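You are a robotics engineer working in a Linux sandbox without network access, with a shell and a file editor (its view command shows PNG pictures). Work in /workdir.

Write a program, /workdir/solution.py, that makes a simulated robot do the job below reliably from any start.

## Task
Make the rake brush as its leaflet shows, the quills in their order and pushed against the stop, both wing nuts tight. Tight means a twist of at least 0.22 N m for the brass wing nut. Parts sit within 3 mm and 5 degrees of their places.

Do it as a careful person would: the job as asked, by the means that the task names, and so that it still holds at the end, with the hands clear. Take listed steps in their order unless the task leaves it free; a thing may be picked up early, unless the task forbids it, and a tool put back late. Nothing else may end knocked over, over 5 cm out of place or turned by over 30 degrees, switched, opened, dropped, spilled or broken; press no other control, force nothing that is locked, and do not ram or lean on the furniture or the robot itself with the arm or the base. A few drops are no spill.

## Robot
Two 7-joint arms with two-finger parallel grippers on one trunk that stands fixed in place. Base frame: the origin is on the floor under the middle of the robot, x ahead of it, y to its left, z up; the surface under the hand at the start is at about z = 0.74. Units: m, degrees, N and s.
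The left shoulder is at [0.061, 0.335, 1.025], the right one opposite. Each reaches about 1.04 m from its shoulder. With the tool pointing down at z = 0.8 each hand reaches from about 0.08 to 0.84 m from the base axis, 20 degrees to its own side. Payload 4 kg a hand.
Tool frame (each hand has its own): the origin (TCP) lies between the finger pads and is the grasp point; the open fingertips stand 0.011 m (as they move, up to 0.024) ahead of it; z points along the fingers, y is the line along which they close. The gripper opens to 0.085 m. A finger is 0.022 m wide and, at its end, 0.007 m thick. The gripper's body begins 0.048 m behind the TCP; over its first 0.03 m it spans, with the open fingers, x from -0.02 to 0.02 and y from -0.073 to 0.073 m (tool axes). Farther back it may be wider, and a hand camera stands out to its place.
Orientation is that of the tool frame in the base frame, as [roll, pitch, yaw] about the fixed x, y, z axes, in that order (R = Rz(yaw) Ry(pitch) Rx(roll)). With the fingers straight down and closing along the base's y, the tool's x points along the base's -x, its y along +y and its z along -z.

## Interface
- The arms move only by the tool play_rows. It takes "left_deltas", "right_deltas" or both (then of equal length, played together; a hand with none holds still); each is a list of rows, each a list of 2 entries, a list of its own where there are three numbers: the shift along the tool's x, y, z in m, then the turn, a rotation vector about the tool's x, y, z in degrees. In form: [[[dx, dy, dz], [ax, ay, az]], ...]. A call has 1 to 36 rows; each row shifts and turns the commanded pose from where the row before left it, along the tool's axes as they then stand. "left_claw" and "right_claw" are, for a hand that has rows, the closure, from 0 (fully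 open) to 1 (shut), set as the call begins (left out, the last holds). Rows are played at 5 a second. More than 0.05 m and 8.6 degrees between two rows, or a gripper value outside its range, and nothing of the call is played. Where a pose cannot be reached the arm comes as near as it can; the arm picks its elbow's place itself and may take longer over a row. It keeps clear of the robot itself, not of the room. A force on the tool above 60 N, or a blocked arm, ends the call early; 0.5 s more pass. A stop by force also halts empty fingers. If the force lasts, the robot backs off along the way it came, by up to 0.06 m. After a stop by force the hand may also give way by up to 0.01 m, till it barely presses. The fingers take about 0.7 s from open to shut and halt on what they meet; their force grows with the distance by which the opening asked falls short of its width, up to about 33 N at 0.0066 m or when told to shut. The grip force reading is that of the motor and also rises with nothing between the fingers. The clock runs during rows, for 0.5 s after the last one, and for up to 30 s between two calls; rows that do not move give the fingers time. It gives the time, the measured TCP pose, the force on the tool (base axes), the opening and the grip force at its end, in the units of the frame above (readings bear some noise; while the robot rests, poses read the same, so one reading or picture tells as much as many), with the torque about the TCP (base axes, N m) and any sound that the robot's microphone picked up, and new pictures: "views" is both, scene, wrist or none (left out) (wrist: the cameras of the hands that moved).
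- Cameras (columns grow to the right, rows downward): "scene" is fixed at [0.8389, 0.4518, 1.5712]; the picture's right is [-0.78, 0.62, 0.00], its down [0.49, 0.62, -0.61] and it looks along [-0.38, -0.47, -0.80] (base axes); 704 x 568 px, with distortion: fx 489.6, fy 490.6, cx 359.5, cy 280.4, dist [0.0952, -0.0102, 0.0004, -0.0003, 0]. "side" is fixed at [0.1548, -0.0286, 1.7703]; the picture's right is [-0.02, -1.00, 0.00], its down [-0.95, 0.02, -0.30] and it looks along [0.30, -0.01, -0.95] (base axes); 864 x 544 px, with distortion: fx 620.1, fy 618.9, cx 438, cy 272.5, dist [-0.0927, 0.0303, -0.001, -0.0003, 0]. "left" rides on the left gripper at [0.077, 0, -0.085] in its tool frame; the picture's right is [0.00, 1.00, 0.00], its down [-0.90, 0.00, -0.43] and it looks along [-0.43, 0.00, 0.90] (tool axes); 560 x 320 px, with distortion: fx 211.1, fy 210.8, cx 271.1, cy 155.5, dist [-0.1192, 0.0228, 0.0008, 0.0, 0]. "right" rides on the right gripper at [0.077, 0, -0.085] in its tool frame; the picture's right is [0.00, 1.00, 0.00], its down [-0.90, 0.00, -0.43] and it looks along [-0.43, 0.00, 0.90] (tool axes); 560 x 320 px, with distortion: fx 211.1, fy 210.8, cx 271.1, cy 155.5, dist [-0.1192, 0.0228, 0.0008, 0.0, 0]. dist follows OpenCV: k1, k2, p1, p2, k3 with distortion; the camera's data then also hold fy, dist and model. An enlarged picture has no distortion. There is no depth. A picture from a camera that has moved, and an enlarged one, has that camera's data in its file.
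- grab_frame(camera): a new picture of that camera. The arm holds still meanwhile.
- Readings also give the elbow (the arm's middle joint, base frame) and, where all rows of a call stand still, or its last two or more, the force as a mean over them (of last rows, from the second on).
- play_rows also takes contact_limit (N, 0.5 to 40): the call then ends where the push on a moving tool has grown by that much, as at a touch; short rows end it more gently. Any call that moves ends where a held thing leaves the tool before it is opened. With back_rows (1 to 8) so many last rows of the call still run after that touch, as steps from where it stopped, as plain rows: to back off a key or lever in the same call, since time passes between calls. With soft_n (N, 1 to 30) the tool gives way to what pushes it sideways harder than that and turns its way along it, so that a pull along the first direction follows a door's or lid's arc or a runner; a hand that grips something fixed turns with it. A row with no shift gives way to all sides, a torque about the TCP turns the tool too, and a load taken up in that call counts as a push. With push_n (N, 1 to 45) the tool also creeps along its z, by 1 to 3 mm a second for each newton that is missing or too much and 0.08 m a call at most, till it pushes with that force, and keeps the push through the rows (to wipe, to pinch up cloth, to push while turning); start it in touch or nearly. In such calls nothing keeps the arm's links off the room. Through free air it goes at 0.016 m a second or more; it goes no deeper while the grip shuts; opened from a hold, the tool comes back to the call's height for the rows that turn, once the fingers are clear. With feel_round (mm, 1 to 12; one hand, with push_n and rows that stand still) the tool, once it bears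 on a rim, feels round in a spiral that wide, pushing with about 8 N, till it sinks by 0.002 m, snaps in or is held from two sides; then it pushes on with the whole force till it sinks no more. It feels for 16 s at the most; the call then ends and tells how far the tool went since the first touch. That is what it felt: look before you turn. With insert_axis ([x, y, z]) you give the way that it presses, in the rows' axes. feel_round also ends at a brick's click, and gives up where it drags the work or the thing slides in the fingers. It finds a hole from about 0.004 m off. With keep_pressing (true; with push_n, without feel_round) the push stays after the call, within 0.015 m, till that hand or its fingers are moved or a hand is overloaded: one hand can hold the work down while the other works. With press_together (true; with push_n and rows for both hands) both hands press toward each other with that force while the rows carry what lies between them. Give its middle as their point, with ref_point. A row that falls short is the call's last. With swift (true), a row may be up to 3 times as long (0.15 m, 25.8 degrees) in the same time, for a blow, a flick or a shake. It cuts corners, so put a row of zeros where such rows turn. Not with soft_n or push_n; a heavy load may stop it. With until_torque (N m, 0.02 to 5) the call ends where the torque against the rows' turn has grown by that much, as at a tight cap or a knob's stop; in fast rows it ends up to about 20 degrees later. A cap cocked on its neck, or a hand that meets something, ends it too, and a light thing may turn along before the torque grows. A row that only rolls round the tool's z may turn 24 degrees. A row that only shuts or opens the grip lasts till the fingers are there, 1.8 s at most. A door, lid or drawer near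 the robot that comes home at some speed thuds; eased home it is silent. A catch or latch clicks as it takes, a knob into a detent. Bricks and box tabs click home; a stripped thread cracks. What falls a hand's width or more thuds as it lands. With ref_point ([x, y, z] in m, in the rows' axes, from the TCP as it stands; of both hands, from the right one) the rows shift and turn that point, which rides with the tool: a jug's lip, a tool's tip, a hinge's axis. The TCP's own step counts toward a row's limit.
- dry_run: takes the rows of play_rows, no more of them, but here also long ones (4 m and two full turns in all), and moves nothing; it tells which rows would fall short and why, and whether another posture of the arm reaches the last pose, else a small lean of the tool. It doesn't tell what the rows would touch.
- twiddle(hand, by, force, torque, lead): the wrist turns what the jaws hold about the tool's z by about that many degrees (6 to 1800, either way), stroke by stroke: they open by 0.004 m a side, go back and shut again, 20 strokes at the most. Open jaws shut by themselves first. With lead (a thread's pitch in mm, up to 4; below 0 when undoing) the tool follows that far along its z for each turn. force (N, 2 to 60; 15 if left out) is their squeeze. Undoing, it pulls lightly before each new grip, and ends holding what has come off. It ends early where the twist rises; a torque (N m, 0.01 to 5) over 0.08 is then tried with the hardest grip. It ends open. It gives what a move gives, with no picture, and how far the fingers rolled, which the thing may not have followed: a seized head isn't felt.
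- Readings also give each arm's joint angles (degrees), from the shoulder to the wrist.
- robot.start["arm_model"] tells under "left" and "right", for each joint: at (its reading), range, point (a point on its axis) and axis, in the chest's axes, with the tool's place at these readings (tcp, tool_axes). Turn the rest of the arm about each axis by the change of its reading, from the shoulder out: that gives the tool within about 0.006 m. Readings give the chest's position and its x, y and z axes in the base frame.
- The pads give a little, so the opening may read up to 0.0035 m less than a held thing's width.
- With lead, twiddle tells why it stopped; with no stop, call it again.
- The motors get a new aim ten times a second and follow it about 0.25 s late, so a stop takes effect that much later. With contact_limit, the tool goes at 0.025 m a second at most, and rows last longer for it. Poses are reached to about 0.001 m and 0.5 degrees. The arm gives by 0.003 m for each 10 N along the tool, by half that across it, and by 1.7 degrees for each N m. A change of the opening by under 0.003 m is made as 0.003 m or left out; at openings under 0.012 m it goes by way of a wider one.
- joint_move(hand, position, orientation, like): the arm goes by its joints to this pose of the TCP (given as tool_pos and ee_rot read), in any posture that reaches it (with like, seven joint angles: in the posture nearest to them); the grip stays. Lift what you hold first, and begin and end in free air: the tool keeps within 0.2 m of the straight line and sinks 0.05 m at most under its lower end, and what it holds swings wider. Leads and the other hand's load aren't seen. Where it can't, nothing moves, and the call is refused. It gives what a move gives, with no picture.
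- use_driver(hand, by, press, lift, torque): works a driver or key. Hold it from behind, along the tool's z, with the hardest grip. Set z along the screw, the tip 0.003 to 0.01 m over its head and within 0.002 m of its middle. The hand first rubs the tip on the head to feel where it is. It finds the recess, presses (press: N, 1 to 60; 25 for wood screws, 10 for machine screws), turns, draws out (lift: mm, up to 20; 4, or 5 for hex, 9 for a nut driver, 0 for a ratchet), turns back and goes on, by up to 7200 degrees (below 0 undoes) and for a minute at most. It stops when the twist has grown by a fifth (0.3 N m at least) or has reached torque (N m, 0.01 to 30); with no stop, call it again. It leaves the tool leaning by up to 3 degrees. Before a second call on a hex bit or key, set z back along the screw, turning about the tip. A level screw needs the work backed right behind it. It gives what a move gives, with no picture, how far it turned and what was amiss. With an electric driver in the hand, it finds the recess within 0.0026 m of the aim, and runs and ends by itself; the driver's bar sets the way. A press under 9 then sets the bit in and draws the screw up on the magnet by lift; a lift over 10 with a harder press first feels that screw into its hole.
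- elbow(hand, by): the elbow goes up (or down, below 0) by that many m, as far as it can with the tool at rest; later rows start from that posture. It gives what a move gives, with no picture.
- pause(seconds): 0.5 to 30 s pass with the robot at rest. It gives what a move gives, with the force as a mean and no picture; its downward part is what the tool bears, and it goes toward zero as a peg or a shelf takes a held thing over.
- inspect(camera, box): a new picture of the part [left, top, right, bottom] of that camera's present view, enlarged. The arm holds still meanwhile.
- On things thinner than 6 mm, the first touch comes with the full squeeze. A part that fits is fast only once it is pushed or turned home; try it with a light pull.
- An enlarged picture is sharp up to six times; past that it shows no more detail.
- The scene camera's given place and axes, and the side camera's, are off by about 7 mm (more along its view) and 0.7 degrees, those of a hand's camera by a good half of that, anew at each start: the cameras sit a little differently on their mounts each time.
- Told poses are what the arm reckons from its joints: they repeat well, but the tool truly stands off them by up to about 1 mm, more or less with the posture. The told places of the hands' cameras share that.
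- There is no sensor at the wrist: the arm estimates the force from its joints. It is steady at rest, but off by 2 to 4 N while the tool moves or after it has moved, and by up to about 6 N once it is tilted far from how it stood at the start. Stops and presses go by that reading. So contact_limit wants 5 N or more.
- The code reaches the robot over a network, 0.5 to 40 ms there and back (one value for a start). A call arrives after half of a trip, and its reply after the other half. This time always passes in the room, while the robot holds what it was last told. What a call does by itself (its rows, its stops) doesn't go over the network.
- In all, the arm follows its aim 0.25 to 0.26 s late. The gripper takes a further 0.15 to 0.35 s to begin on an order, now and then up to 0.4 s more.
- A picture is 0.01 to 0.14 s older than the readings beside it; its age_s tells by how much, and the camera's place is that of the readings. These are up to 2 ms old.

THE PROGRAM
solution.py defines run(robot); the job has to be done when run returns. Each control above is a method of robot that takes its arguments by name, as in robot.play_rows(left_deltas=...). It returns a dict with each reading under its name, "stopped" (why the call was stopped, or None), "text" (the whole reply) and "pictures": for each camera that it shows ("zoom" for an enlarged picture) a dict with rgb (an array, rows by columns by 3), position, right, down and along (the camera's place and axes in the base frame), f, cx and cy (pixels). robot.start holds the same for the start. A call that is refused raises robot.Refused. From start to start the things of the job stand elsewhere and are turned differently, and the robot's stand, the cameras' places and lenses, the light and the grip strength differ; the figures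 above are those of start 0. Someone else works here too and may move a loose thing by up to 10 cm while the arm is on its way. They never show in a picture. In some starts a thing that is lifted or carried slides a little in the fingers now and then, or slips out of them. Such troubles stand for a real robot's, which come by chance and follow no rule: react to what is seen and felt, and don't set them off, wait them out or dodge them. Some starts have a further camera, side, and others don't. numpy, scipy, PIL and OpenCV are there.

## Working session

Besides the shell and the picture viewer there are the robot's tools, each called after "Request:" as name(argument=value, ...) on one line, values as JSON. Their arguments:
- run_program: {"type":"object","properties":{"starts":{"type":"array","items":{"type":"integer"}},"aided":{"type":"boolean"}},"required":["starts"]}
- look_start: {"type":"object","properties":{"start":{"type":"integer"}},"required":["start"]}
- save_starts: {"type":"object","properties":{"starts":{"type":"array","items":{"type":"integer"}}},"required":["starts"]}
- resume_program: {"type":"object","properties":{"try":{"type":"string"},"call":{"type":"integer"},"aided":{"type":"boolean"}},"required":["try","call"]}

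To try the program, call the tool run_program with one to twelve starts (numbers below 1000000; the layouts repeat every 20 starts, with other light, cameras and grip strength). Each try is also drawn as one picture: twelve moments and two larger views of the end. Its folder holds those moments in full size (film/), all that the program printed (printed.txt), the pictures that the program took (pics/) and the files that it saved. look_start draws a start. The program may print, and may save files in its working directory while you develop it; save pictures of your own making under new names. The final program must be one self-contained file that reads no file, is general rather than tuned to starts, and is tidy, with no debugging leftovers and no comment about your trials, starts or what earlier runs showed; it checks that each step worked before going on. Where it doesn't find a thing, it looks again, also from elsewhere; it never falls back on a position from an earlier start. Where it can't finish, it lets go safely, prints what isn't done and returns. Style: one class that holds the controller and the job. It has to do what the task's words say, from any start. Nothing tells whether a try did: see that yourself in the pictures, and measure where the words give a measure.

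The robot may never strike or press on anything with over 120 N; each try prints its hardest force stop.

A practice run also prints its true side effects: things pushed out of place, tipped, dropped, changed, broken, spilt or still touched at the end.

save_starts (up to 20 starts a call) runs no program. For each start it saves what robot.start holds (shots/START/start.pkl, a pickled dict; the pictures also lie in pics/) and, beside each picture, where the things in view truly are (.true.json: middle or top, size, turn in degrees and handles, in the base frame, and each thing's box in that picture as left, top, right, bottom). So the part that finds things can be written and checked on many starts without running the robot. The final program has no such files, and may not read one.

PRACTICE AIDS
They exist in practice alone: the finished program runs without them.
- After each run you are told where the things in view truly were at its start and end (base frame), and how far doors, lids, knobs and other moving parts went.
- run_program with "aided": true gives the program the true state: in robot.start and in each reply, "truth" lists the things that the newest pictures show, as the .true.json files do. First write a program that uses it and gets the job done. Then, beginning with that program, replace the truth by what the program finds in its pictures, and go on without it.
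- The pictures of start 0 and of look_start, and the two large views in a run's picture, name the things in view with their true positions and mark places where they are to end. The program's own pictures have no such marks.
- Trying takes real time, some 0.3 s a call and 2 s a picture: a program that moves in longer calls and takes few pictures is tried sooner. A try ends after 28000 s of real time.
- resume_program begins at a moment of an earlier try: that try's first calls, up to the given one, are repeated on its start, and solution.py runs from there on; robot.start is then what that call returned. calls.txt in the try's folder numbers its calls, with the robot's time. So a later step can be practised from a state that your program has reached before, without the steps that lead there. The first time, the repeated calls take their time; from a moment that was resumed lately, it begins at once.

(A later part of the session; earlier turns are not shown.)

```bash
cd /workdir && sed -n 1,340p src/b_job.py
```

```text
class RakeBrushMaker:
    """Drives both arms through the leaflet's steps. A step that has not worked raises RuntimeError and is redone."""

    def __init__(self, robot):
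        self.robot = robot
        self.readings = robot.start
        self.aim = {hand: self.tool(hand) for hand in SIDE}
        self.lens = {hand: robot.start["pictures"][hand] for hand in SIDE}
        self.mount = {hand: np.linalg.inv(self.tool(hand)) @ camera_pose(self.lens[hand]) for hand in SIDE}
        self.mount_error = {hand: np.eye(4) for hand in SIDE}
        self.calibrated = set()
        self.table_hue = {}
        self.plan = np.full((*PLAN_SHAPE, 2), np.nan, np.float32)
        self.at_home = set()
        self.loads = {}
        self.paddle = None
        self.work_place = None
        self.leaflet_front = 1.0
        self.seated = []
        self.astray = set()
        self.last_sight = None
        self.nut_levels = {}
        self.tight = set()
        self.retries = 0
        self.drags = 0
        self.grasps_tried = []

    # Moving

    def tool(self, hand):
        pose = np.eye(4)
        pose[:3, :3] = Rotation.from_euler("xyz", self.readings[hand + "_ee_rot"], degrees=True).as_matrix()
        pose[:3, 3] = self.readings[hand + "_tool_pos"]
        return pose

    def opening(self, hand):
        return self.readings[hand + "_opening"]

    def turn_to(self, hand, goal):
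        """The turn about the vertical that leads to goal and keeps the last joint off its limits."""
        bearings = [np.degrees(np.arctan2(*arm_vector(hand, pose)[1::-1])) for pose in (self.aim[hand], goal)]

        def cost(turn):
            wrist = self.readings[hand + "_joint angles"][6] - SIDE[hand] * (turn - bearings[1] + bearings[0])
            return abs(turn) + 20 * max(0, abs(wrist) - 150)

        short = wrap(yaw_of(goal) - yaw_of(self.aim[hand]))
        return min((short, short - 360, short + 360), key=cost)

    def rows(self, hand, goals, step):
        rows, last, yaw = [], self.aim[hand], yaw_of(self.aim[hand])
        for goal in goals:
            start = np.r_[last[:3, 3], yaw, lean_of(last)]
            turn = wrap(yaw_of(goal) - yaw)
            yaw = yaw + turn if abs(turn) < 20 else yaw_of(self.aim[hand]) + self.turn_to(hand, goal)
            way = np.r_[goal[:3, 3], yaw, lean_of(goal)] - start
            count = int(np.ceil(max(np.linalg.norm(way[:3]) / step, np.linalg.norm(way[3:]) / 8) - 1e-6))
            for i in range(1, count + 1):
                at = start + way * i / count
                pose = hand_pose(at[:3], *at[3:])
                row = gap(last, pose)
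                rows.append([row[:3].tolist(), row[3:].tolist()])
                last = pose
        return rows

    def play(self, hand, rows, opening=None, **options):
        """Plays any number of rows and follows the commanded pose. Returns why the robot stopped, if it did."""
        self.at_home.discard(hand)
        if opening is not None:
            options[hand + "_claw"] = float(np.clip(1 - opening / JAW, 0, 1))
        for first in range(0, len(rows), 36):
            self.readings = self.robot.play_rows(**{hand + "_deltas": rows[first:first + 36]}, **options)
            for shift, turn in rows[first:first + 36]:
                self.aim[hand] = self.aim[hand] @ nudge(np.r_[shift, turn])
            miss = gap(self.aim[hand], self.tool(hand))
            astray = np.linalg.norm(miss[:3]) > 1.5 * MM or np.linalg.norm(miss[3:]) > 0.5
            self.aim[hand] = self.aim[hand] @ nudge(miss * (1.0 if self.readings["stopped"] or astray else 0.3))
            if self.readings["stopped"]:
                break
        return self.readings["stopped"]

    def move(self, hand, *goals, step=0.04, slack=4 * MM, **options):
        for way in (goals, goals[-1:]):
            stopped = self.play(hand, self.rows(hand, way, step) + [STILL], **options)
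            if stopped:
                raise RuntimeError(stopped)
            if np.linalg.norm(gap(goals[-1], self.tool(hand))[:3]) < slack:
                return
        raise RuntimeError(f"the {hand} hand fell short of its aim")

    def hop(self, hand, goal, height=TRAVEL_HEIGHT, **options):
        """Goes to goal over everything on the table, keeping the hand and its load short of the leaflet's stand."""
        self.go_home(OTHER[hand])
        limit = self.leaflet_front - (self.loads[hand].radius if hand in self.loads else 0.04)
        above = [raised(pose, max(0, height - pose[2, 3])) for pose in (self.aim[hand], goal)]
        drawn_back = [frame((min(0, limit - pose[0, 3]), 0, 0)) @ pose for pose in above]
        self.move(hand, above[0], *drawn_back, above[1], goal, **options)

    def roll(self, hand, angle, pace, **options):
        """Turns the hand about its own axis by pace degrees a row: clockwise from above for an angle above 0."""
        count = max(1, int(np.ceil(abs(angle) / pace)))
        return self.play(hand, [[[0, 0, 0], [0, 0, angle / count]]] * count, **options)

    def touch_down(self, hand, goal):
        """Lowers the hand towards goal till what it holds bears on something."""
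        self.play(hand, self.rows(hand, [goal], 2 * MM), contact_limit=6)

    def set_opening(self, hand, opening):
        self.play(hand, [STILL], opening=opening)

    def go_home(self, hand):
        """Parks an arm at its side, always in the same posture. An arm that holds something stays."""
        if hand in self.at_home or hand in self.loads:
            return
        if self.aim[hand][2, 3] < 0.9:
            upright = hand_pose((*self.aim[hand][:2, 3], 0.9), yaw_of(self.aim[hand]))
            self.move(hand, raised(self.aim[hand], 20 * MM), upright, slack=0.05)
        self.readings = self.robot.joint_move(hand=hand, position=[0.46, 0.48 * SIDE[hand], 0.96],
                                              orientation=[180, 0, -60 * SIDE[hand]], like=[-30, 20, -15, 98, 5, 62, 80])
        self.aim[hand] = self.tool(hand)
        if self.readings["stopped"]:
            raise RuntimeError(self.readings["stopped"])
        self.at_home.add(hand)

    # Looking

    def look(self, hand, point, width):
        """An enlarged picture around a point, taking in about the given width there."""
        lens = self.lens[hand]
        size = np.array(lens["rgb"].shape[1::-1])
        local = carry(np.linalg.inv(self.tool(hand) @ self.mount[hand] @ self.mount_error[hand]), point)
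        optics = np.array([[lens["f"], 0, lens["cx"]], [0, lens["f"], lens["cy"]], [0, 0, 1]])
        middle = cv2.projectPoints(local[None], np.zeros(3), np.zeros(3), optics, np.array(lens["dist"]))[0].ravel()
        half = size / 2 * np.clip(lens["f"] * width / local[2] / size[0], 1 / 6, 1)
        middle = np.clip(middle, half, size - half)
        box = [int(round(edge)) for edge in (*(middle - half), *(middle + half))]
        picture = self.robot.inspect(camera=hand, box=box)["pictures"]["zoom"]
        if hand not in self.table_hue:
            self.table_hue[hand] = table_chroma(picture["rgb"])
        told = camera_pose(picture)
        return SimpleNamespace(hand=hand, rgb=picture["rgb"], tint=tint_of(picture["rgb"], self.table_hue[hand]), told=told,
                               pose=told @ self.mount_error[hand], f=picture["f"], tool=self.tool(hand),
                               centre=np.array([picture["cx"], picture["cy"]]), opening=self.opening(hand))

    def look_down(self, hand, point, height, yaw, width, aside=0.0, opening=JAW):
        """A picture of a point from above, or from as near to there as the arm reaches."""
        pose = hand_pose(point, yaw, 10)
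        pose[:3, 3] += height * UP + aside * pose[:3, 1] - pose[:3, :3] @ self.mount[hand][:3, 3]
        arm = arm_vector(hand, pose)
        span = np.linalg.norm(arm[:2])
        pose[:2, 3] += arm[:2] / span * (np.clip(span, *easy_spans(arm[2])) - span)
        self.hop(hand, pose, opening=opening, slack=0.05)
        return self.look(hand, point, width)

    def survey(self):
        views = [self.look_down(hand, (x, 0.17 * SIDE[hand], TABLE), 0.4 - 0.03 * (self.retries % 3), 180, 0.66)
                 for hand in SIDE for x in (0.42, 0.66)]
        draw_plan(self.plan, views)
        return views

    def calibrate(self, hand):
        """Finds how the hand's camera sits on its mount by looking at the paddle from several sides."""
        middle = carry(self.paddle, (0, -0.02, 0.01))
        views = [self.look_down(hand, middle, height, yaw * SIDE[hand], 0.36, aside)
                 for height, yaw, aside in ((0.28, 90, 0), (0.2, 180, 0.09), (0.2, 180, -0.09), (0.2, 270, 0))]
        error, paddle, share = fit_mount(views, self.paddle)
        if share < 0.6:
            raise RuntimeError("the views of the paddle do not agree")
        self.mount_error[hand], self.paddle = error, paddle
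        self.calibrated.add(hand)

    def cargo(self, paddle, layers=None):
        """The solids of what is on the paddle, or of some of its layers."""
        solids = [solid for layer in (self.seated if layers is None else layers)
                  for solid in placed(LAYERS[layer][0], paddle @ LAYERS[layer][1])]
        return solids + [carry(paddle, rod(2, (38, 19), (65, 19), at=(STUDS[hand], 0))) for hand in self.nut_levels]

    def brush(self):
        """The solids of the paddle and of what is on it, in the paddle's frame."""
        return PADDLE.solids + [REAR_TEETH] + self.cargo(np.eye(4))

    def fit_paddle(self, view, hidden=()):
        """Measures the paddle's place. A part that has gone astray may hide much of it."""
        paddle, share = fit([view], PADDLE, self.paddle, hidden=self.cargo(self.paddle) + list(hidden))
        if share < (0.3 if self.astray and not self.loads else 0.55):
            raise RuntimeError("the paddle is not where it was")
        self.paddle = paddle

    def find_paddle(self, views):
        guesses = [pose for _, pose in match(self.plan, PADDLE)[:3]] + [self.paddle] * (self.paddle is not None)
        fits = [fit([min(views, key=lambda view: distance(view.pose, guess))], PADDLE, guess, (10, 10, 5, 0, 0, 5),
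                    self.cargo(guess), (12, 8, 4, 3)) for guess in guesses]
        pose, share = max(fits, key=lambda item: item[1], default=(None, 0))
        if share < (0.3 if self.astray else 0.45):
            raise RuntimeError("the paddle is not to be seen")
        self.paddle = frame((*pose[:2, 3], TABLE), yaw_of(pose))

    def look_at_paddle(self, hand):
        view = self.look_down(hand, carry(self.paddle, (0, 0.01, 0.012)), 0.2, yaw_of(self.paddle) - 90, 0.3)
        draw_plan(self.plan, [view])
        self.fit_paddle(view)
        return view

    def in_place(self, view, layer):
        """Whether a picture shows a layer in its place: a quill in its slot and at the stop, a strip down on the studs."""
        thing, place = LAYERS[layer]
        above = [other for other in self.seated if other > layer and other >= len(ORDER)]
        if thing is CORK and above:
            return True
        is_quill = layer < len(ORDER)
        pose, share = fit([view], thing, self.paddle @ place, (4, 2, 0, 0, 0, 2) if is_quill else (4, 4, 4, 0, 3, 2),
                          self.cargo(self.paddle, above))
        limits = ((2.2 if above else 1.4, 2, 1, 1, 1, 3) if is_quill else (2.5, 2.5, 6, 1, 2.5, 2))
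        return share > 0.5 and (np.abs(gap(self.paddle @ place, pose) / (MM, MM, MM, 1, 1, 1)) < limits).all()

    def take_stock(self, hand):
        """Checks what is on the paddle, from the last laid on. What is amiss is struck off, with the strips over it."""
        view = self.look_at_paddle(hand)
        for layer in self.seated[::-1]:
            if not self.in_place(view, layer):
                self.astray |= {other for other in self.seated if other == layer or other >= max(layer, len(ORDER))}
                self.seated = [other for other in self.seated if other not in self.astray]
                raise RuntimeError(f"the {LAYERS[layer][0].name} is not in its place")
        return view

    def look_at_stud(self, hand):
        """Looks at the stud on the hand's side and notes how far down its nut is. Returns the nut's pose, or None."""
        stud = frame((STUDS[hand] * MM, 0, 42.5 * MM))
        self.hop(hand, hand_pose(carry(self.paddle @ stud, 55 * MM * UP), yaw_of(self.paddle) - 90), opening=46 * MM,
                 slack=0.01)
        view = self.look(hand, (self.paddle @ stud)[:3, 3], 0.26)
        self.nut_levels[hand] = STUD_TOP
        self.fit_paddle(view)
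        pose, share = max((fit([view], NUT_OVER_BAR, self.paddle @ stud @ frame(yaw=yaw)) for yaw in range(0, 180, 30)),
                          key=lambda item: item[1])
        self.nut_levels[hand] = (pose[2, 3] - TABLE) / MM
        if share > 0.55:
            return pose
        del self.nut_levels[hand]
        return None

    def hands_from(self, hand):
        """Both hands in the order of choice: the given one first, unless that has failed twice."""
        return (hand, OTHER[hand])[::(-1) ** (self.retries // 2)]

    def find(self, hands, shapes, near):
        """Looks closely at the likely places on the plan, the nearest first, till one shows the thing in one of its
        shapes. Returns that shape, its pose and the view, which is from the first of the hands that reaches it."""
        def hand_for(shape, pose):
            return min(hands, key=lambda hand: strain(hand, grasp_pose(hand, shape, pose), 0.025 * small))

        small = shapes[0] is NUT
        plan = self.plan.copy()
        erase(plan, self.cargo(self.paddle, [layer for layer in self.seated if small or LAYERS[layer][0] is shapes[0]]))
        found = [(distance(pose, near) + 10 * max(0, 0.55 - score) - 0.5 * small * surround(plan, pose, TABLE_TINT),
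                  shape, pose) for shape in shapes for score, pose in match(plan, shape)
                 if surround(plan, pose, PAPER_TINT) < 0.4]
        for _ in range(4 + self.retries // 2):
            if not found:
                break
            _, shape, guess = min(found, key=lambda item: item[0])
            found = [item for item in found if distance(item[2], guess) > 20 * MM]
            hand = hand_for(shape, guess)
            view = self.look_down(hand, carry(guess, shape.middle), max(0.19, 1.2 * shape.length),
                                  yaw_of(grasp_pose(hand, shape, guess)), 0.07 + 1.9 * shape.length,
                                  aside=0.06 * SIDE[hand] * (-1) ** self.retries)
            draw_plan(self.plan, [view])
            fits = [(shape, *fit([view], shape, pose, hidden=self.cargo(self.paddle, [])))
                    for shape in shapes for _, pose in match(self.plan, shape, guess)[:2]]
            shape, pose, share = max(fits, key=lambda item: item[2], default=(None, None, 0))
            if share > 0.55 and (shape.solids is not QUILL_SOLIDS or shape is QUILLS[tuft_kind(view, pose)]):
                if hand_for(shape, pose) == hand:
                    return shape, pose, view
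                hands, found = [OTHER[hand]], [(0, shape, pose)]
        raise RuntimeError(f"the {shapes[0].name} is not to be seen")

    # Handling

    def hover(self, hand, grasp, hold):
        """Goes to just above a grasp, with the fingers open for it."""
        height = max(35 * MM, 5 * MM - headroom(self.brush(), np.linalg.inv(self.paddle) @ grasp, hold, 4))
        self.hop(hand, raised(grasp, height), opening=hold.opening)

    def approach(self, thing, pose, view):
        """Goes to just above a thing and returns its pose, measured from there and in the earlier view."""
        grasp = grasp_pose(view.hand, thing, pose)
        self.hover(view.hand, grasp, thing.holds[0])
        close = self.look(view.hand, carry(grasp, (0.03 * (thing.length > 0.1), 0, 0.024)), 0.025 + 2.1 * thing.length)
        for _ in range(2):
            pose, share = fit([view, close], thing, pose, spread=np.maximum(thing.spread, (0, 0, 5, 0, 0, 0)).tolist())
        if share < 0.5:
            raise RuntimeError(f"the {thing.name} is not where it was")
        off_level = carry(pose, thing.holds[0].point * (1, 0, 0))[2] - TABLE - thing.level
        if abs(off_level) < 3 * MM and abs(pose[2, 0]) * thing.length < 6 * MM:
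            return frame((*pose[:2, 3], TABLE + thing.level), yaw_of(pose))
        return frame(pose[:3, 3], yaw_of(pose), -lean_of(pose))

    def grip(self, hand, thing, pose):
        """Takes a thing by the best hold for which the fingers have room, and returns that hold. If the thing lies
        hemmed in on the table, it is dragged clear instead."""
        def awkwardness(hold):
            grasp = grasp_pose(hand, thing, pose, hold)
            clash = [max(0, 0.5 * MM - headroom(brush, np.linalg.inv(self.paddle) @ grasp, hold, margin)) for margin in (0, 2)]
            repeats = sum(distance(grasp, tried) < 8 * MM and abs(wrap(yaw_of(grasp) - yaw_of(tried), 180)) < 20
                          for tried in self.grasps_tried)
            return (hold.cost + clash[0] / 0.01 + min(clash[1], 0.01) / 0.2 + 0.05 * repeats
                    + (0 if in_rest else crowding(room, grasp, hold)))

        brush = self.brush()
        room = free_room(self.plan, placed(thing, pose) + [carry(self.paddle, solid) for solid in brush], to_edge=False)
        in_rest = thing.solids is QUILL_SOLIDS and pose[2, 3] == TABLE + thing.level and len(self.grasps_tried) < 3
        hold = min(thing.holds, key=awkwardness)
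        grasp = grasp_pose(hand, thing, pose, hold)
        on_table = carry(pose, hold.point)[2] < TABLE + 9 * MM
        if on_table and awkwardness(hold) + 0.03 * len(self.grasps_tried) > 0.25 + 0.2 * self.drags:
            self.drag(hand, thing, pose)
            return None
        if hold is not thing.holds[0]:
            self.hover(hand, grasp, hold)
        self.take(hand, thing, pose, grasp, hold)
        return hold

    def take(self, hand, thing, pose, grasp, hold):
        """Goes down to grasp and shuts on a thing."""
        self.grasps_tried.append(grasp)
        self.move(hand, raised(grasp, 25 * MM), grasp, step=0.01, contact_limit=12)
        self.set_opening(hand, 0)
        tool = self.tool(hand)
        radius = np.linalg.norm(np.vstack(placed(thing, pose))[:, :2] - tool[:2, 3], axis=1).max()
        self.loads[hand] = SimpleNamespace(thing=thing, hand=hand, grip=np.linalg.inv(tool) @ pose, origin=tool,
                                           widths=hold.widths, opening=hold.opening, radius=max(radius, 0.04))
        erase(self.plan, placed(thing, pose))
        if not self.holds(hand):
            raise RuntimeError(f"the {thing.name} is not well between the fingers")

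    def holds(self, hand):
        excess = self.opening(hand) - self.loads[hand].widths
        return self.opening(hand) > 1 * MM and ((-4.5 * MM < excess) & (excess < 2 * MM)).any()
```

```bash
cd /workdir && sed -n 340,670p src/b_job.py
```

```text
        return self.opening(hand) > 1 * MM and ((-4.5 * MM < excess) & (excess < 2 * MM)).any()

    def drag(self, hand, thing, pose):
        """Presses on a thing with shut fingers and draws it a little way towards free ground."""
        self.drags += 1
        room = free_room(self.plan, placed(thing, pose))
        ground = carry(pose, footprint(thing))
        yaw = max(range(0, 360, 15), key=lambda yaw: room_at(room, ground[None] + 0.03 * frame(yaw=yaw)[:3, 0]).mean())
        press = pinch(carry(pose, (thing.solids[0].min(0) + thing.solids[0].max(0)) / 2), easy_yaw(hand, yaw), 0)
        self.hop(hand, raised(press, 50 * MM), opening=0)
        self.move(hand, raised(press, 18 * MM), step=0.01, contact_limit=10)
        self.touch_down(hand, press)
        self.play(hand, self.rows(hand, [frame(0.022 * frame(yaw=yaw)[:3, 0]) @ self.aim[hand]], 3 * MM), push_n=6)
        self.move(hand, raised(self.aim[hand], 30 * MM), step=0.02, slack=0.02)
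        draw_plan(self.plan, [self.look_down(hand, carry(pose, thing.middle), 0.24, yaw_of(press), 0.45)])

    def set_aside(self, hand, lean=0, takers=()):
        """Carries the load to a free spot and sets it down with that lean of the hand. Returns the spot."""
        load = self.loads[hand]
        goal = free_place(free_room(self.plan), self.paddle, load, lean, takers)
        spot = carry(goal, tip_reach(0) * UP)
        fingertip = carry(goal, (-11 * MM, 0, tip_reach(self.opening(hand))))
        goal = raised(goal, TABLE + 1 * MM - np.vstack([*placed(load.thing, goal @ load.grip), fingertip])[:, 2].min())
        self.hop(hand, hand_pose(spot + 0.08 * UP, yaw_of(goal)), step=0.03)
        self.move(hand, raised(goal, 30 * MM), step=0.03)
        self.play(hand, self.rows(hand, [goal], 0.005), contact_limit=10)
        self.release(hand)
        draw_plan(self.plan, [self.look_down(hand, spot, 0.16 + load.radius, yaw_of(goal), 0.2 + 2.5 * load.radius)])
        return frame(spot)

    def fetch(self, takers, shapes, near):
        """Takes a part by a final hold, with one of the takers, and returns that hand. A part that cannot be taken so
        where it lies is first set down on a free spot."""
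        hands = self.hands_from(takers[0])
        for _ in range(6):
            shape, near, view = self.find(hands, shapes, near)
            hold = self.grip(view.hand, shape, self.approach(shape, near, view))
            if hold and hold.final and view.hand in takers:
                return view.hand
            if hold:
                hands, near = (takers[0], OTHER[takers[0]]), self.set_aside(view.hand, hold.leans[1], takers[:1])
        raise RuntimeError(f"the {shapes[0].name} cannot be got at")

    def release(self, hand):
        self.set_opening(hand, self.loads[hand].opening)
        del self.loads[hand]
        self.move(hand, raised(self.aim[hand], 30 * MM), step=0.02, slack=0.02)

    def put_back(self, hand):
        """Frees a hand, first setting down a loose thing that it still holds where it was taken."""
        load = self.loads[hand]
        origin, load.origin = load.origin, None
        if origin is not None and self.opening(hand) > 1 * MM and np.abs(gap(origin, self.tool(hand))[:3]).max() > 3 * MM:
            self.hop(hand, raised(origin, 20 * MM), step=0.03, slack=0.01)
            self.touch_down(hand, origin)
        load.opening = max(load.opening, min(JAW, self.opening(hand) + 4 * MM))
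        self.release(hand)

    def line_up(self, hand, place, spread, point, width):
        """From one picture of the load and the paddle, the hand's pose that has the load at a place on the paddle."""
        load = self.loads[hand]
        view = self.look(hand, point, width)
        pose, share = fit([view], load.thing, view.tool @ load.grip, spread)
        if share < (0.3 if load.thing.solids is QUILL_SOLIDS else 0.5) or not self.holds(hand):
            raise RuntimeError(f"the {load.thing.name} has shifted in the hand")
        load.grip = np.linalg.inv(view.tool) @ pose
        self.fit_paddle(view, placed(load.thing, pose))
        return self.paddle @ place @ np.linalg.inv(load.grip)

    def leave_in_place(self, hand, layer):
        self.release(hand)
        self.astray.remove(layer)
        self.seated.append(layer)
        self.last_sight = (self.take_stock(hand), self.paddle)

    # The steps

    def get_bearings(self):
        """Frees the hands, looks at everything afresh and clears the brush of what has fallen on it."""
        for hand in list(self.loads):
            self.put_back(hand)
        views = self.survey()
        self.find_paddle(views)
        self.leaflet_front = min(self.leaflet_front, leaflet_front(self.plan, self.paddle))
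        for hand in ("right", "left"):
            if hand not in self.calibrated:
                self.calibrate(hand)
        for view in views:
            view.pose = view.told @ self.mount_error[view.hand]
        draw_plan(self.plan, views)
        if self.work_place is not None:
            self.look_at_paddle("right")
        if len(self.seated) == len(LAYERS):
            for hand in SIDE:
                self.look_at_stud(hand)
            self.clear_fallen_nut()
        for layer in sorted(self.astray, reverse=True):
            if layer >= len(ORDER) and not self.nut_levels:
                self.clear_strip(layer)
        if self.seated and not self.astray:
            self.take_stock("right")
        if self.work_place is None or np.abs(carry(self.work_place, HEAD) - carry(self.paddle, HEAD)).max() > 30 * MM:
            self.make_room()

    def clear_strip(self, layer):
        """Sets a strip aside if it lies on the brush."""
        strip, pose, view = self.find(self.hands_from("left"), [LAYERS[layer][0]], self.paddle)
        if over_brush(self.paddle, carry(pose, footprint(strip))).any():
            if self.grip(view.hand, strip, self.approach(strip, pose, view)):
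                self.set_aside(view.hand)
        self.astray.remove(layer)

    def clear_fallen_nut(self):
        """Sets a nut aside if one has fallen on the brush, which then looks different from when the bar was laid."""
        if len(self.nut_levels) < 2 and len(self.grasps_tried) < 6:
            view = self.look_at_paddle(self.last_sight[0].hand)
            spot, change = odd_spot(self.last_sight, (view, self.paddle), self.brush())
            if change > 0.4:
                hand = "left" if spot[0] < 0 else "right"
                self.grip(hand, NUT_ON_BRUSH, self.paddle @ frame((*spot[:2], 0)))
                self.set_aside(hand)

    def make_room(self):
        """Shifts the paddle if the tufts would lie on something or an arm could not reach it."""
        own = placed(PADDLE, self.paddle) + self.cargo(self.paddle)
        if len(ORDER) in self.seated:
            own.append(carry(self.paddle, block((-135, 135), (-30, 30), (0,))))
        room = free_room(self.plan, own)
        goal = work_place(room, self.paddle)
        way = gap(self.paddle, goal)
        if np.linalg.norm(way[:3]) > 15 * MM or abs(way[5]) > 7:
            hand = "left" if self.paddle[1, 3] + goal[1, 3] > 0 else "right"
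            self.look_at_paddle(hand)
            yaw = easy_yaw(hand, yaw_of(self.paddle) + 90 + way[5] / 2) - way[5] / 2
            hold = PADDLE.holds[0]
            grasp = pinch(carry(self.paddle, hold.point), yaw, hold.width)
            self.hop(hand, raised(grasp, 45 * MM), opening=hold.opening)
            self.take(hand, PADDLE, self.paddle, grasp, hold)
            self.loads[hand].origin = None
            grip = self.loads[hand].grip
            end = goal @ np.linalg.inv(grip)
            shift, turn = (end - grasp)[:3, 3], self.turn_to(hand, end)
            swept = [carry(hand_pose(grasp[:3, 3] + share * shift, yaw + share * turn) @ grip, PADDLE_GROUND)
                     for share in np.linspace(0.1, 1, 37)]
            if room_at(room, np.array(swept)).min() > 6 * MM:
                self.move(hand, raised(grasp, 4 * MM), step=0.02)
                self.move(hand, raised(end, 4 * MM), step=0.02)
            else:
                self.move(hand, raised(grasp, 32 * MM), step=0.02)
                self.hop(hand, raised(end, 32 * MM), height=TABLE, step=0.02)
            self.play(hand, self.rows(hand, [end], 0.005), contact_limit=10)
            self.release(hand)
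            self.paddle = goal
            self.look_at_paddle(hand)
            draw_plan(self.plan, [self.look_down(hand, carry(goal, (0, -0.03, 0)), 0.36, 180, 0.66)])
        self.work_place = self.paddle

    def lay_quill(self, layer):
        """Takes a quill by its cane, brings it over its slot, pushes it against the stop and sets it down."""
        quill, place = LAYERS[layer]
        self.astray.add(layer)
        hand = self.fetch(("right", "left"), [quill], self.paddle @ place)
        self.loads[hand].opening = 16 * MM
        goal = self.paddle @ place @ np.linalg.inv(self.loads[hand].grip)
        self.hop(hand, raised(goal, 22 * MM), step=0.03)
        goal = self.line_up(hand, place, (4, 2, 0, 0, 0, 2), carry(goal, (0.02, 0, 0.012)), 0.26)
        way = [raised(goal, up * MM) @ frame((ahead * MM, 0, 0)) for ahead, up in ((3, 15), (3, 5.5), (-1.4, 5.5), (-2, 0.8))]
        self.move(hand, *way[:3], step=0.005, contact_limit=15)
        self.touch_down(hand, way[3])
        self.leave_in_place(hand, layer)

    def lay_strip(self, layer):
        """Takes the cork or the bar near its middle and lowers it over both studs."""
        strip, place = LAYERS[layer]
        self.astray.add(layer)
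        hand = self.fetch(("left", "right"), [strip], self.paddle)
        grip = self.loads[hand].grip
        place = min((place, place @ frame(yaw=180)),
                    key=lambda place: abs(wrap(yaw_of(self.paddle @ place @ np.linalg.inv(grip)) - 155 * SIDE[hand])))
        goal = self.paddle @ place @ np.linalg.inv(grip)
        above_studs = STUD_TOP * MM - place[2, 3]
        self.hop(hand, raised(goal, above_studs + 10 * MM), step=0.03)
        for height in (above_studs + 3 * MM, 2 * MM):
            goal = self.line_up(hand, place, (4, 2, 2, 0, 2, 2), carry(goal, (0.03, 0, 0.024)), 0.5)
            self.move(hand, raised(goal, height), step=0.005, contact_limit=10)
        self.leave_in_place(hand, layer)

    def start_nut(self, hand):
        """Sets a nut on the stud on the hand's side and gives it its first turn."""
        def level():
            return ((self.tool(hand) @ load.grip)[2, 3] - TABLE) / MM

        self.fetch([hand], LOOSE_NUTS, self.paddle @ frame((STUDS[hand] * MM, -0.15, 0)))
        load = self.loads[hand]
        load.thing = NUT_OVER_BAR
        place = min((frame((STUDS[hand] * MM, 0, STUD_TOP * MM), yaw) for yaw in (90, 270)),
                    key=lambda place: abs(wrap(yaw_of(self.paddle @ place @ np.linalg.inv(load.grip)) - 180)))
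        # A touch on the bar tells how deep the nut sits in the fingers.
        on_bar = self.paddle @ frame((-0.45 * STUDS[hand] * MM, 0, (BAR_TOP - STUD_TOP) * MM)) @ place @ np.linalg.inv(load.grip)
        self.hop(hand, raised(on_bar, 10 * MM), step=0.03)
        self.touch_down(hand, raised(on_bar, -6 * MM))
        if abs(level() - BAR_TOP) > 2.5:
            raise RuntimeError("the wing nut has shifted in the hand")
        load.grip[2, 3] += (level() - BAR_TOP) * MM
        goal = self.paddle @ place @ np.linalg.inv(load.grip)
        self.move(hand, raised(on_bar, 18 * MM), raised(goal, 10 * MM), step=0.01)
        for height in (4, 2):
            goal = self.line_up(hand, place, (4, 4, 0, 0, 0, 6), carry(goal, (0, 0, 0.035)), 0.22)
            self.move(hand, raised(goal, height * MM), step=0.005, contact_limit=10)
        self.touch_down(hand, raised(goal, -6 * MM))
        if level() > STUD_TOP - 1:
            self.play(hand, [STILL] * 5, push_n=8, feel_round=3)
        if level() > STUD_TOP - 1 or not self.holds(hand):
            raise RuntimeError("the wing nut has not gone onto its stud")
        load.origin = None
        self.roll(hand, 140, 12, push_n=6)
        self.release(hand)
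        if self.look_at_stud(hand) is None:
            raise RuntimeError("the wing nut has not stayed on its stud")

    def hold_down(self, hand):
        """Presses on the bar with shut fingers, leaning away from the other hand, so that the brush cannot turn."""
        edge = carry(self.paddle, (0.55 * STUDS[hand] * MM, 0, BAR_TOP * MM))
        press = pinch(edge, yaw_of(self.paddle) + 90 + 90 * SIDE[hand], 0, 35) @ frame((11 * MM, 0, 0))
        self.hop(hand, press @ frame(-40 * MM * UP), opening=0)
        self.move(hand, press @ frame(-3 * MM * UP), step=0.01, contact_limit=20, slack=8 * MM)
        self.loads[hand] = SimpleNamespace(opening=0, origin=None)
        self.play(hand, [STILL] * 5, push_n=14, insert_axis=(-UP @ press[:3, :3]).tolist(), keep_pressing=True)
        if self.readings[hand + "_force"][2] < 7 or abs(self.tool(hand)[2, 3] - press[2, 3]) > 5 * MM:
            raise RuntimeError("the fingers do not bear on the bar")

    def stroke(self, hand, end, pace):
        """Grips the nut by its hub and turns it till the hand's yaw is end. Returns whether it came tight."""
        self.set_opening(hand, 0)
        if not 10 * MM < self.opening(hand) < 22 * MM:
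            raise RuntimeError("the wing nut is not well between the fingers")
        for _ in range(8):
            rest = wrap(yaw_of(self.aim[hand]) - end - 90) + 90
            if rest < 3:
                return False
            if self.roll(hand, rest, pace, until_torque=0.6):
                for _ in range(4):
                    self.roll(hand, 3, 1.5)
                    if self.readings[hand + "_ft_torque"][2] > TIGHT_READING:
                        return True
        raise RuntimeError("the wrist does not get round")

    def screw_down(self, hand, down_to):
        """Turns a nut in half turns, slowly near the bar, till its base is at a level (mm) or it is tight."""
        self.hold_down(OTHER[hand])
        nut = self.look_at_stud(hand)
        if nut is None:
            raise RuntimeError("the wing nut is not on its stud")
        end = 90 - 15 * SIDE[hand]
        turn = (yaw_of(nut) + 90 - end) % 180
        grasp = pinch(carry(nut, 5 * MM * UP), end + turn, 14 * MM)
        self.move(hand, raised(grasp, 30 * MM))
        self.move(hand, grasp, step=0.01, contact_limit=10)
        self.loads[hand] = SimpleNamespace(opening=46 * MM, origin=None)
        level = self.nut_levels[hand]
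        while True:
            level -= PITCH * turn / 360
            tight = self.stroke(hand, end, 23 if level > BAR_TOP + 1 or down_to > BAR_TOP else 5)
            if tight or level < down_to:
                break
            self.play(hand, [[[0, 0, PITCH * turn / 360 * MM], [0, 0, 0]]], opening=46 * MM)
            self.roll(hand, -180, 23)
            turn = 180
        self.release(hand)
        self.release(OTHER[hand])
        if self.look_at_stud(hand) is None or self.nut_levels[hand] > NUT_DOWN:
            raise RuntimeError("the wing nut has not gone down")
        if tight:
            self.tight.add(hand)
        elif down_to < BAR_TOP:
            raise RuntimeError("the wing nut has not come tight")

    # The job

    def open_steps(self):
        """What is still to do, in order: each step's method and that method's arguments."""
        steps = [(self.lay_quill if layer < len(ORDER) else self.lay_strip, layer)
                 for layer in range(len(LAYERS)) if layer not in self.seated and not self.nut_levels]
        steps += [(self.start_nut, hand) for hand in SIDE if hand not in self.nut_levels]
        if self.nut_levels.get("right", STUD_TOP) > NUT_DOWN:
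            steps.append((self.screw_down, "right", BAR_TOP + 1))
        return steps + [(self.screw_down, hand, BAR_TOP - 3.5) for hand in SIDE if hand not in self.tight]

    def run(self):
        upset = True
        for _ in range(60):
            try:
                if upset:
                    self.get_bearings()
                    upset = False
                if not self.open_steps():
                    self.take_stock("right")
                    break
                step, *arguments = self.open_steps()[0]
                step(*arguments)
                self.retries, self.drags, self.grasps_tried = 0, 0, []
            except (RuntimeError, self.robot.Refused) as trouble:
                print(f"Setback: {trouble}")
                upset = True
                self.retries += 1
                if self.retries > 9:
                    break
        self.finish()

    def finish(self):
        """Lets go of everything, parks the arms and says what is not done."""
        for action in (self.put_back, self.put_back, self.go_home):
            for hand in list(self.loads if action == self.put_back else SIDE):
                try:
                    action(hand)
                except (RuntimeError, self.robot.Refused) as trouble:
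                    print(f"While clearing the {hand} hand: {trouble}")
        undone = [f"laying the {thing.name}" for layer, (thing, _) in enumerate(LAYERS) if layer not in self.seated]
        undone += [f"tightening the {hand} wing nut" for hand in SIDE if hand not in self.tight]
        print("Not done: " + "; ".join(undone) if undone else "The rake brush is made.")


def run(robot):
    RakeBrushMaker(robot).run()
```

```bash
cd /workdir && cat dev/debug.py dev/rlib.py dev/x1.py dev/x2.py; cat flt.sh sb.sh; cat dev/env.py; cat dev/ed.py
```

```text
# ---- development only
import pickle, time as _time, traceback
np.set_printoptions(suppress=True, linewidth=200, precision=4)
_D = SimpleNamespace(n=0, calls=0, log=[], me=None, fits=[])
def _log(*a):
    with open('log.txt', 'a') as f: print('[%d]' % _D.calls, *a, file=f)
def _f(a, k=1): return ' '.join('%.*f' % (k, x) for x in a)
def _mm(g): return _f(np.array(g) * (1e3, 1e3, 1e3, 1, 1, 1))
def _overlay(v, thing, pose, name):
    im = np.ascontiguousarray(v.rgb[..., ::-1]).copy()
    for u in project(v, carry(pose, outline(v, thing, pose)[0])) + .5:
        if 0 <= u[0] < im.shape[1] - 1 and 0 <= u[1] < im.shape[0] - 1: im[int(u[1]), int(u[0])] = (255, 0, 255)
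    cv2.imwrite(name, im, [cv2.IMWRITE_JPEG_QUALITY, 92])
_fit = fit
def fit(views, thing, guess, *a, **k):
    pose, share = _fit(views, thing, guess, *a, **k)
    _D.n += 1
    _log('fit%03d' % _D.n, thing.name, 'views', [v.n for v in views], 'share %.2f' % share, 'd', _mm(gap(guess, pose)), 'at', _f((pose[:3, 3] - TABLE * UP) * 1e3), 'yaw %.1f lean %.1f roll %.1f' % (yaw_of(pose), lean_of(pose), np.degrees(np.arcsin(pose[2, 1]))))
    _D.fits.append(([v.n for v in views], thing.name, guess, a, k, pose, share))
    return pose, share
_fit_mount = fit_mount
def fit_mount(views, paddle):
    e, p, s = _fit_mount(views, paddle)
    _log('mount', views[0].hand, _mm(gap(np.eye(4), e)), 'share %.2f' % s, 'paddle', _f(p[:2, 3] * 1e3), '%.1f' % yaw_of(p))
    return e, p, s
class _Robot:
    def __init__(s, r): s.r = r; s.start = r.start; s.Refused = r.Refused; s.truth = None
    def __getattr__(s, k):
        def call(**kw):
            _D.calls += 1
            try: r = getattr(s.r, k)(**kw)
            except s.r.Refused as e:
                _log('REFUSED', k, e); raise
            s.truth = r.get('truth') or s.truth
            if r.get('stopped'): _log('STOP', k, r['stopped'])
            if k != 'inspect':
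                with open('text.txt', 'a') as f: print('[%d]' % _D.calls, k, {a: (b if 'deltas' not in a else len(b)) for a, b in kw.items()}, '\n', r.get('text'), file=f)
            return r
        return call
def _wrap(name):
    g = getattr(RakeBrushMaker, name)
    def w(self, *a, **k):
        if name in _STEPS:
            _log('==', name, *[getattr(x, 'name', x) for x in a if isinstance(x, (str, int)) or hasattr(x, 'name')])
            pickle.dump({q: v for q, v in self.__dict__.items() if q not in ('robot', 'readings')}, open('state%d.pkl' % _D.calls, 'wb'))
        r = g(self, *a, **k)
        if name == 'look':
            r.n = _D.calls; r.truth = self.robot.truth
            d = dict(r.__dict__); d.pop('tint'); d['hue'] = self.table_hue[a[0]]
            pickle.dump(d, open('view%d.pkl' % _D.calls, 'wb'))
        if name == 'move':
            m = gap(a[-1], self.tool(a[0]))
            if k.get('contact_limit') or np.abs(m[:3]).max() > 0.002: _log('move', a[0], 'miss', _mm(m), 'F', _f(self.readings[a[0] + '_force']), 'j', _f(self.readings[a[0] + '_joint angles'], 0))
        if name == 'roll' and a[1] > 0: _rep(self, 'roll %.0f' % a[1], a[0])
        if name == 'touch_down': _log('touch', a[0], 'miss', _mm(gap(a[1], self.tool(a[0]))), 'F', _f(self.readings[a[0] + '_force']))
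        if name == 'look_at_stud': _log('levels', self.nut_levels)
        if name == 'hold_down': _rep(self, 'hold', a[0])
        if name == 'set_opening': _log('opening', a[0], '%.1f -> %.1f' % (a[1] * 1e3, self.opening(a[0]) * 1e3))
        return r
    setattr(RakeBrushMaker, name, w)
_STEPS = ['get_bearings', 'make_room', 'lay_quill', 'lay_strip', 'take_off', 'stand_nut', 'start_nut', 'screw_down', 'finish']
for _n in _STEPS + ['look', 'move', 'set_opening', 'roll', 'hold_down', 'touch_down', 'look_at_stud']: _wrap(_n)
_print = print
def print(*a, **k):
    _print(*a, **k)
    if 'file' not in k: _log('PRINT', *a)
def _restore(robot, path):
    me = RakeBrushMaker.__new__(RakeBrushMaker)
    me.__dict__.update(pickle.load(open(path, 'rb'))); me.robot = _Robot(robot); me.readings = robot.start
    named = {t.name: t for t in [CORK, BAR, NUT, *QUILLS.values()]}
    for load in me.seated.values(): load.thing = named[load.thing.name]
    return me
def run(robot):
    try:
        _main(robot)
    except Exception:
        print(traceback.format_exc()[-900:])
    finally:
        pickle.dump(_D.fits, open('fits.pkl', 'wb'))
def _main(robot):
    RakeBrushMaker(_Robot(robot)).run()
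def _rep(me,tag,hand='left'):
    r=me.readings
    t=me.tool(hand)
    txt=[l[:40] for l in r['text'].split('\n') if not l.startswith(('left','right','chest','clock','stopped'))]
    _log(tag,'t',r['clock'],'z %.1f'%((t[2,3]-TABLE)*1e3),'yaw %.1f'%yaw_of(t),'F',_f(r[hand+'_force']),'Tz %.2f'%r[hand+'_ft_torque'][2],'open %.1f'%(r[hand+'_opening']*1e3),'j7',r[hand+'_joint angles'][6],'oF',_f(r[OTHER[hand]+'_force']),*txt)
def _tru(me,hand='left',names=('wing nut','clamp bar')):
    v=me.look(hand,carry(me.tool(hand),(0,0,0.025)),0.09)
    for t in v.truth or []:
        if any(n in t['name'] for n in names): _log('   truth',t['name'],t['centre'],t['yaw'],t['tilt'],t['foot_top_z'],{k:x for k,x in t.items() if k not in('box','name','centre','yaw','tilt','foot_top_z','size')})
def _save(me):
    _log('saved'); pickle.dump({q: v for q, v in me.__dict__.items() if q not in ('robot', 'readings')}, open('state%d.pkl' % _D.calls, 'wb'))
def _layout(robot):
    known = {4: [0.5211, 0.1564], 8: [0.5111, 0.1849], 5: [0.5288, 0.1257], 7: [0.4558, 0.0603], 12: [0.535, 0.0948], 13: [0.5328, 0.1036], 14: [0.4394, 0.1348], 16: [0.5073, 0.1944], 2: [0.5035, 0.2064], 0: [0.4437, 0.1198]}
    return next((k for k, p in known.items() if np.abs(np.array(robot.start['left_tool_pos'][:2]) - p).max() < 2e-4), None)
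def _drop_nuts(me, seed, n=9):
    rng = np.random.default_rng(seed)
    me.get_bearings()
    for i in range(n):
        hand = ('left', 'right')[i % 2]
        for me.retries in range(4):
            try:
                me.take_nut(hand); break
            except RuntimeError as e:
                print('Setback', i, e); me.get_bearings()
        else: return
        me.retries = 0
        spot = carry(me.paddle, (-0.13 * SIDE[hand], -0.1, 0))
        me.hop(hand, hand_pose(spot + rng.uniform(0.07, 0.1) * UP, 180 + rng.uniform(-60, 60), rng.uniform(0, 45)))
        _log('DROP', i)
        me.release(hand)
        v = me.look_down(hand, spot, 0.3, 180, 0.66); draw_plan(me.plan, [v])
        for t in v.truth or []:
            if 'wing nut' in t['name']: _log('   truth', t['centre'], t['yaw'], t['tilt'], t['foot_top_z'])
def _main(robot):
    me = RakeBrushMaker(_Robot(robot)); k = _layout(robot); _log('layout', k)
    if k in (4, 8): _drop_nuts(me, k); me.finish()
    else: me.run()
class _Enough(Exception): pass
def _drop_parts(me, seed):
    rng = np.random.default_rng(seed)
    done = set()
    hop = me.hop
    def dropping_hop(hand, goal, *a, **k):
        load = me.loads.get(hand)
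        key = (len(me.seated), len(me.nut_levels))
        if load is None or getattr(load, 'thing', PADDLE) is PADDLE or load.origin is None or key in done or load.thing in LOOSE_NUTS:
            return hop(hand, goal, *a, **k)
        done.add(key)
        if key[0] < 7 and rng.uniform() < 0.45: return hop(hand, goal, *a, **k)
        me.go_home(OTHER[hand])
        above = [raised(p, max(0, TRAVEL_HEIGHT - p[2, 3])) for p in (me.aim[hand], goal)]
        rows = me.rows(hand, [*above, goal], 0.03)
        n = int(rng.integers(len(rows) // 3, len(rows) + 1))
        me.play(hand, rows[:n] + [STILL])
        _log('DROP', load.thing.name, 'row', n, 'of', len(rows), 'at', _f(carry(np.linalg.inv(me.paddle), me.tool(hand)[:3, 3]) * 1e3))
        me.set_opening(hand, load.opening + 6 * MM)
        me.play(hand, [STILL] * 2)
        me.move(hand, raised(me.aim[hand], 20 * MM))
        me.set_opening(hand, 0)
        raise RuntimeError('dropped on purpose')
    def enough(*a): raise _Enough()
    me.hop = dropping_hop
    me.screw_down = enough
    try: me.run()
    except _Enough:
        print('both nuts started'); me.finish()
_dump = pickle.dump
def _safe_dump(o, f):
    if isinstance(o, dict): o = {k: v for k, v in o.items() if k not in ('hop', 'screw_down')}
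    _dump(o, f)
pickle.dump = _safe_dump
def _main(robot):
    me = RakeBrushMaker(_Robot(robot)); k = _layout(robot); _log('layout', k)
    if k in (4, 8): _drop_nuts(me, k + 100, 8); me.finish()
    elif k in (5, 7, 12, 16, 2): _drop_parts(me, k)
    else: me.run()
#!/bin/bash
# flt.sh run from to : condensed log between two call numbers
cd /workdir; awk -v a=$2 -v b=$3 '{n=substr($1,2)+0} n>=a && n<=b' runs/$1/log.txt | grep -v -E "fit[0-9]+ .*share 0.[0-3]|quill views|paddle views" | sed -e 's/the force on the tool changed by as much as was asked.*/contact/' -e 's/; the commanded pose.*//' -e 's/np.float64//g' | awk '{k=$1 $3 $4 $5; if ($2 ~ /^fit/ && k==last) next; last=k; print}' | cut -c1-${4:-150}
#!/bin/bash
# sb.sh run [before]: context of each setback
cd /workdir; grep -v "fit[0-9].*share 0.[0-3].*" runs/$1/log.txt | grep -B${2:-4} "PRINT Setback" | cut -c1-${3:-165}
exec(open('/workdir/src/a_head.py').read())
import re,pickle,sys,glob,os,json,time
sys.path.insert(0,'/workdir')
from mont import mont
exec(open('/workdir/dev/data.py').read())
np.set_printoptions(suppress=True,linewidth=200,precision=4)
def load(f): return pickle.load(open(f,'rb'))
def bgr(v): return np.ascontiguousarray(v.rgb[...,::-1])
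def draw(v,thing,pose,k=1,im=None,col=(255,0,255)):
    im=cv2.resize(bgr(v),None,fx=k,fy=k,interpolation=cv2.INTER_CUBIC) if im is None else im
    for u in (project(v,carry(pose,outline(v,thing,pose)[0]))+.5)*k:
        if 0<=u[0]<im.shape[1]-1 and 0<=u[1]<im.shape[0]-1: im[int(u[1]):int(u[1])+2,int(u[0]):int(u[0])+2]=col
    return im
def planpic(plan):
    t=np.nan_to_num(plan); im=np.dstack([np.exp(t[...,1])*.8,np.ones(PLAN_SHAPE),np.exp(t[...,0])*.9]); im=(im/im.max(2,keepdims=True)*220).astype(np.uint8); im[np.isnan(plan[...,0])]=0
    return np.ascontiguousarray(im[::-1,::-1])
def prep(s):
    V,T=data(s)
    for h in SIDE:
        tb=table_chroma(V['sv_%s1'%h].rgb)
        for v in V.values():
            if v.hand==h: v.tint=tint_of(v.rgb,tb)
    return V,T
def rview(run,n):
    d=load(f'/workdir/runs/{run}/view{n}.pkl'); v=SimpleNamespace(**d); v.tint=tint_of(v.rgb,v.hue); return v
def rviews(run): return {n:rview(run,n) for n in sorted(int(re.search(r'view(\d+)',f).group(1)) for f in glob.glob(f'/workdir/runs/{run}/view*.pkl'))}
class Ed:
    def __init__(s,path): s.path=path; s.s=open(path).read()
    def rep(s,old,new):
        assert s.s.count(old)==1, (s.s.count(old),old)
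        s.s=s.s.replace(old,new)
    def between(s,a,b,new):
        i=s.s.index(a); j=s.s.index(b,i) if b else len(s.s)
        s.s=s.s[:i]+new+s.s[j:]
    def save(s): open(s.path,'w').write(s.s)
A=Ed('/workdir/src/a_head.py'); B=Ed('/workdir/src/b_job.py')
```

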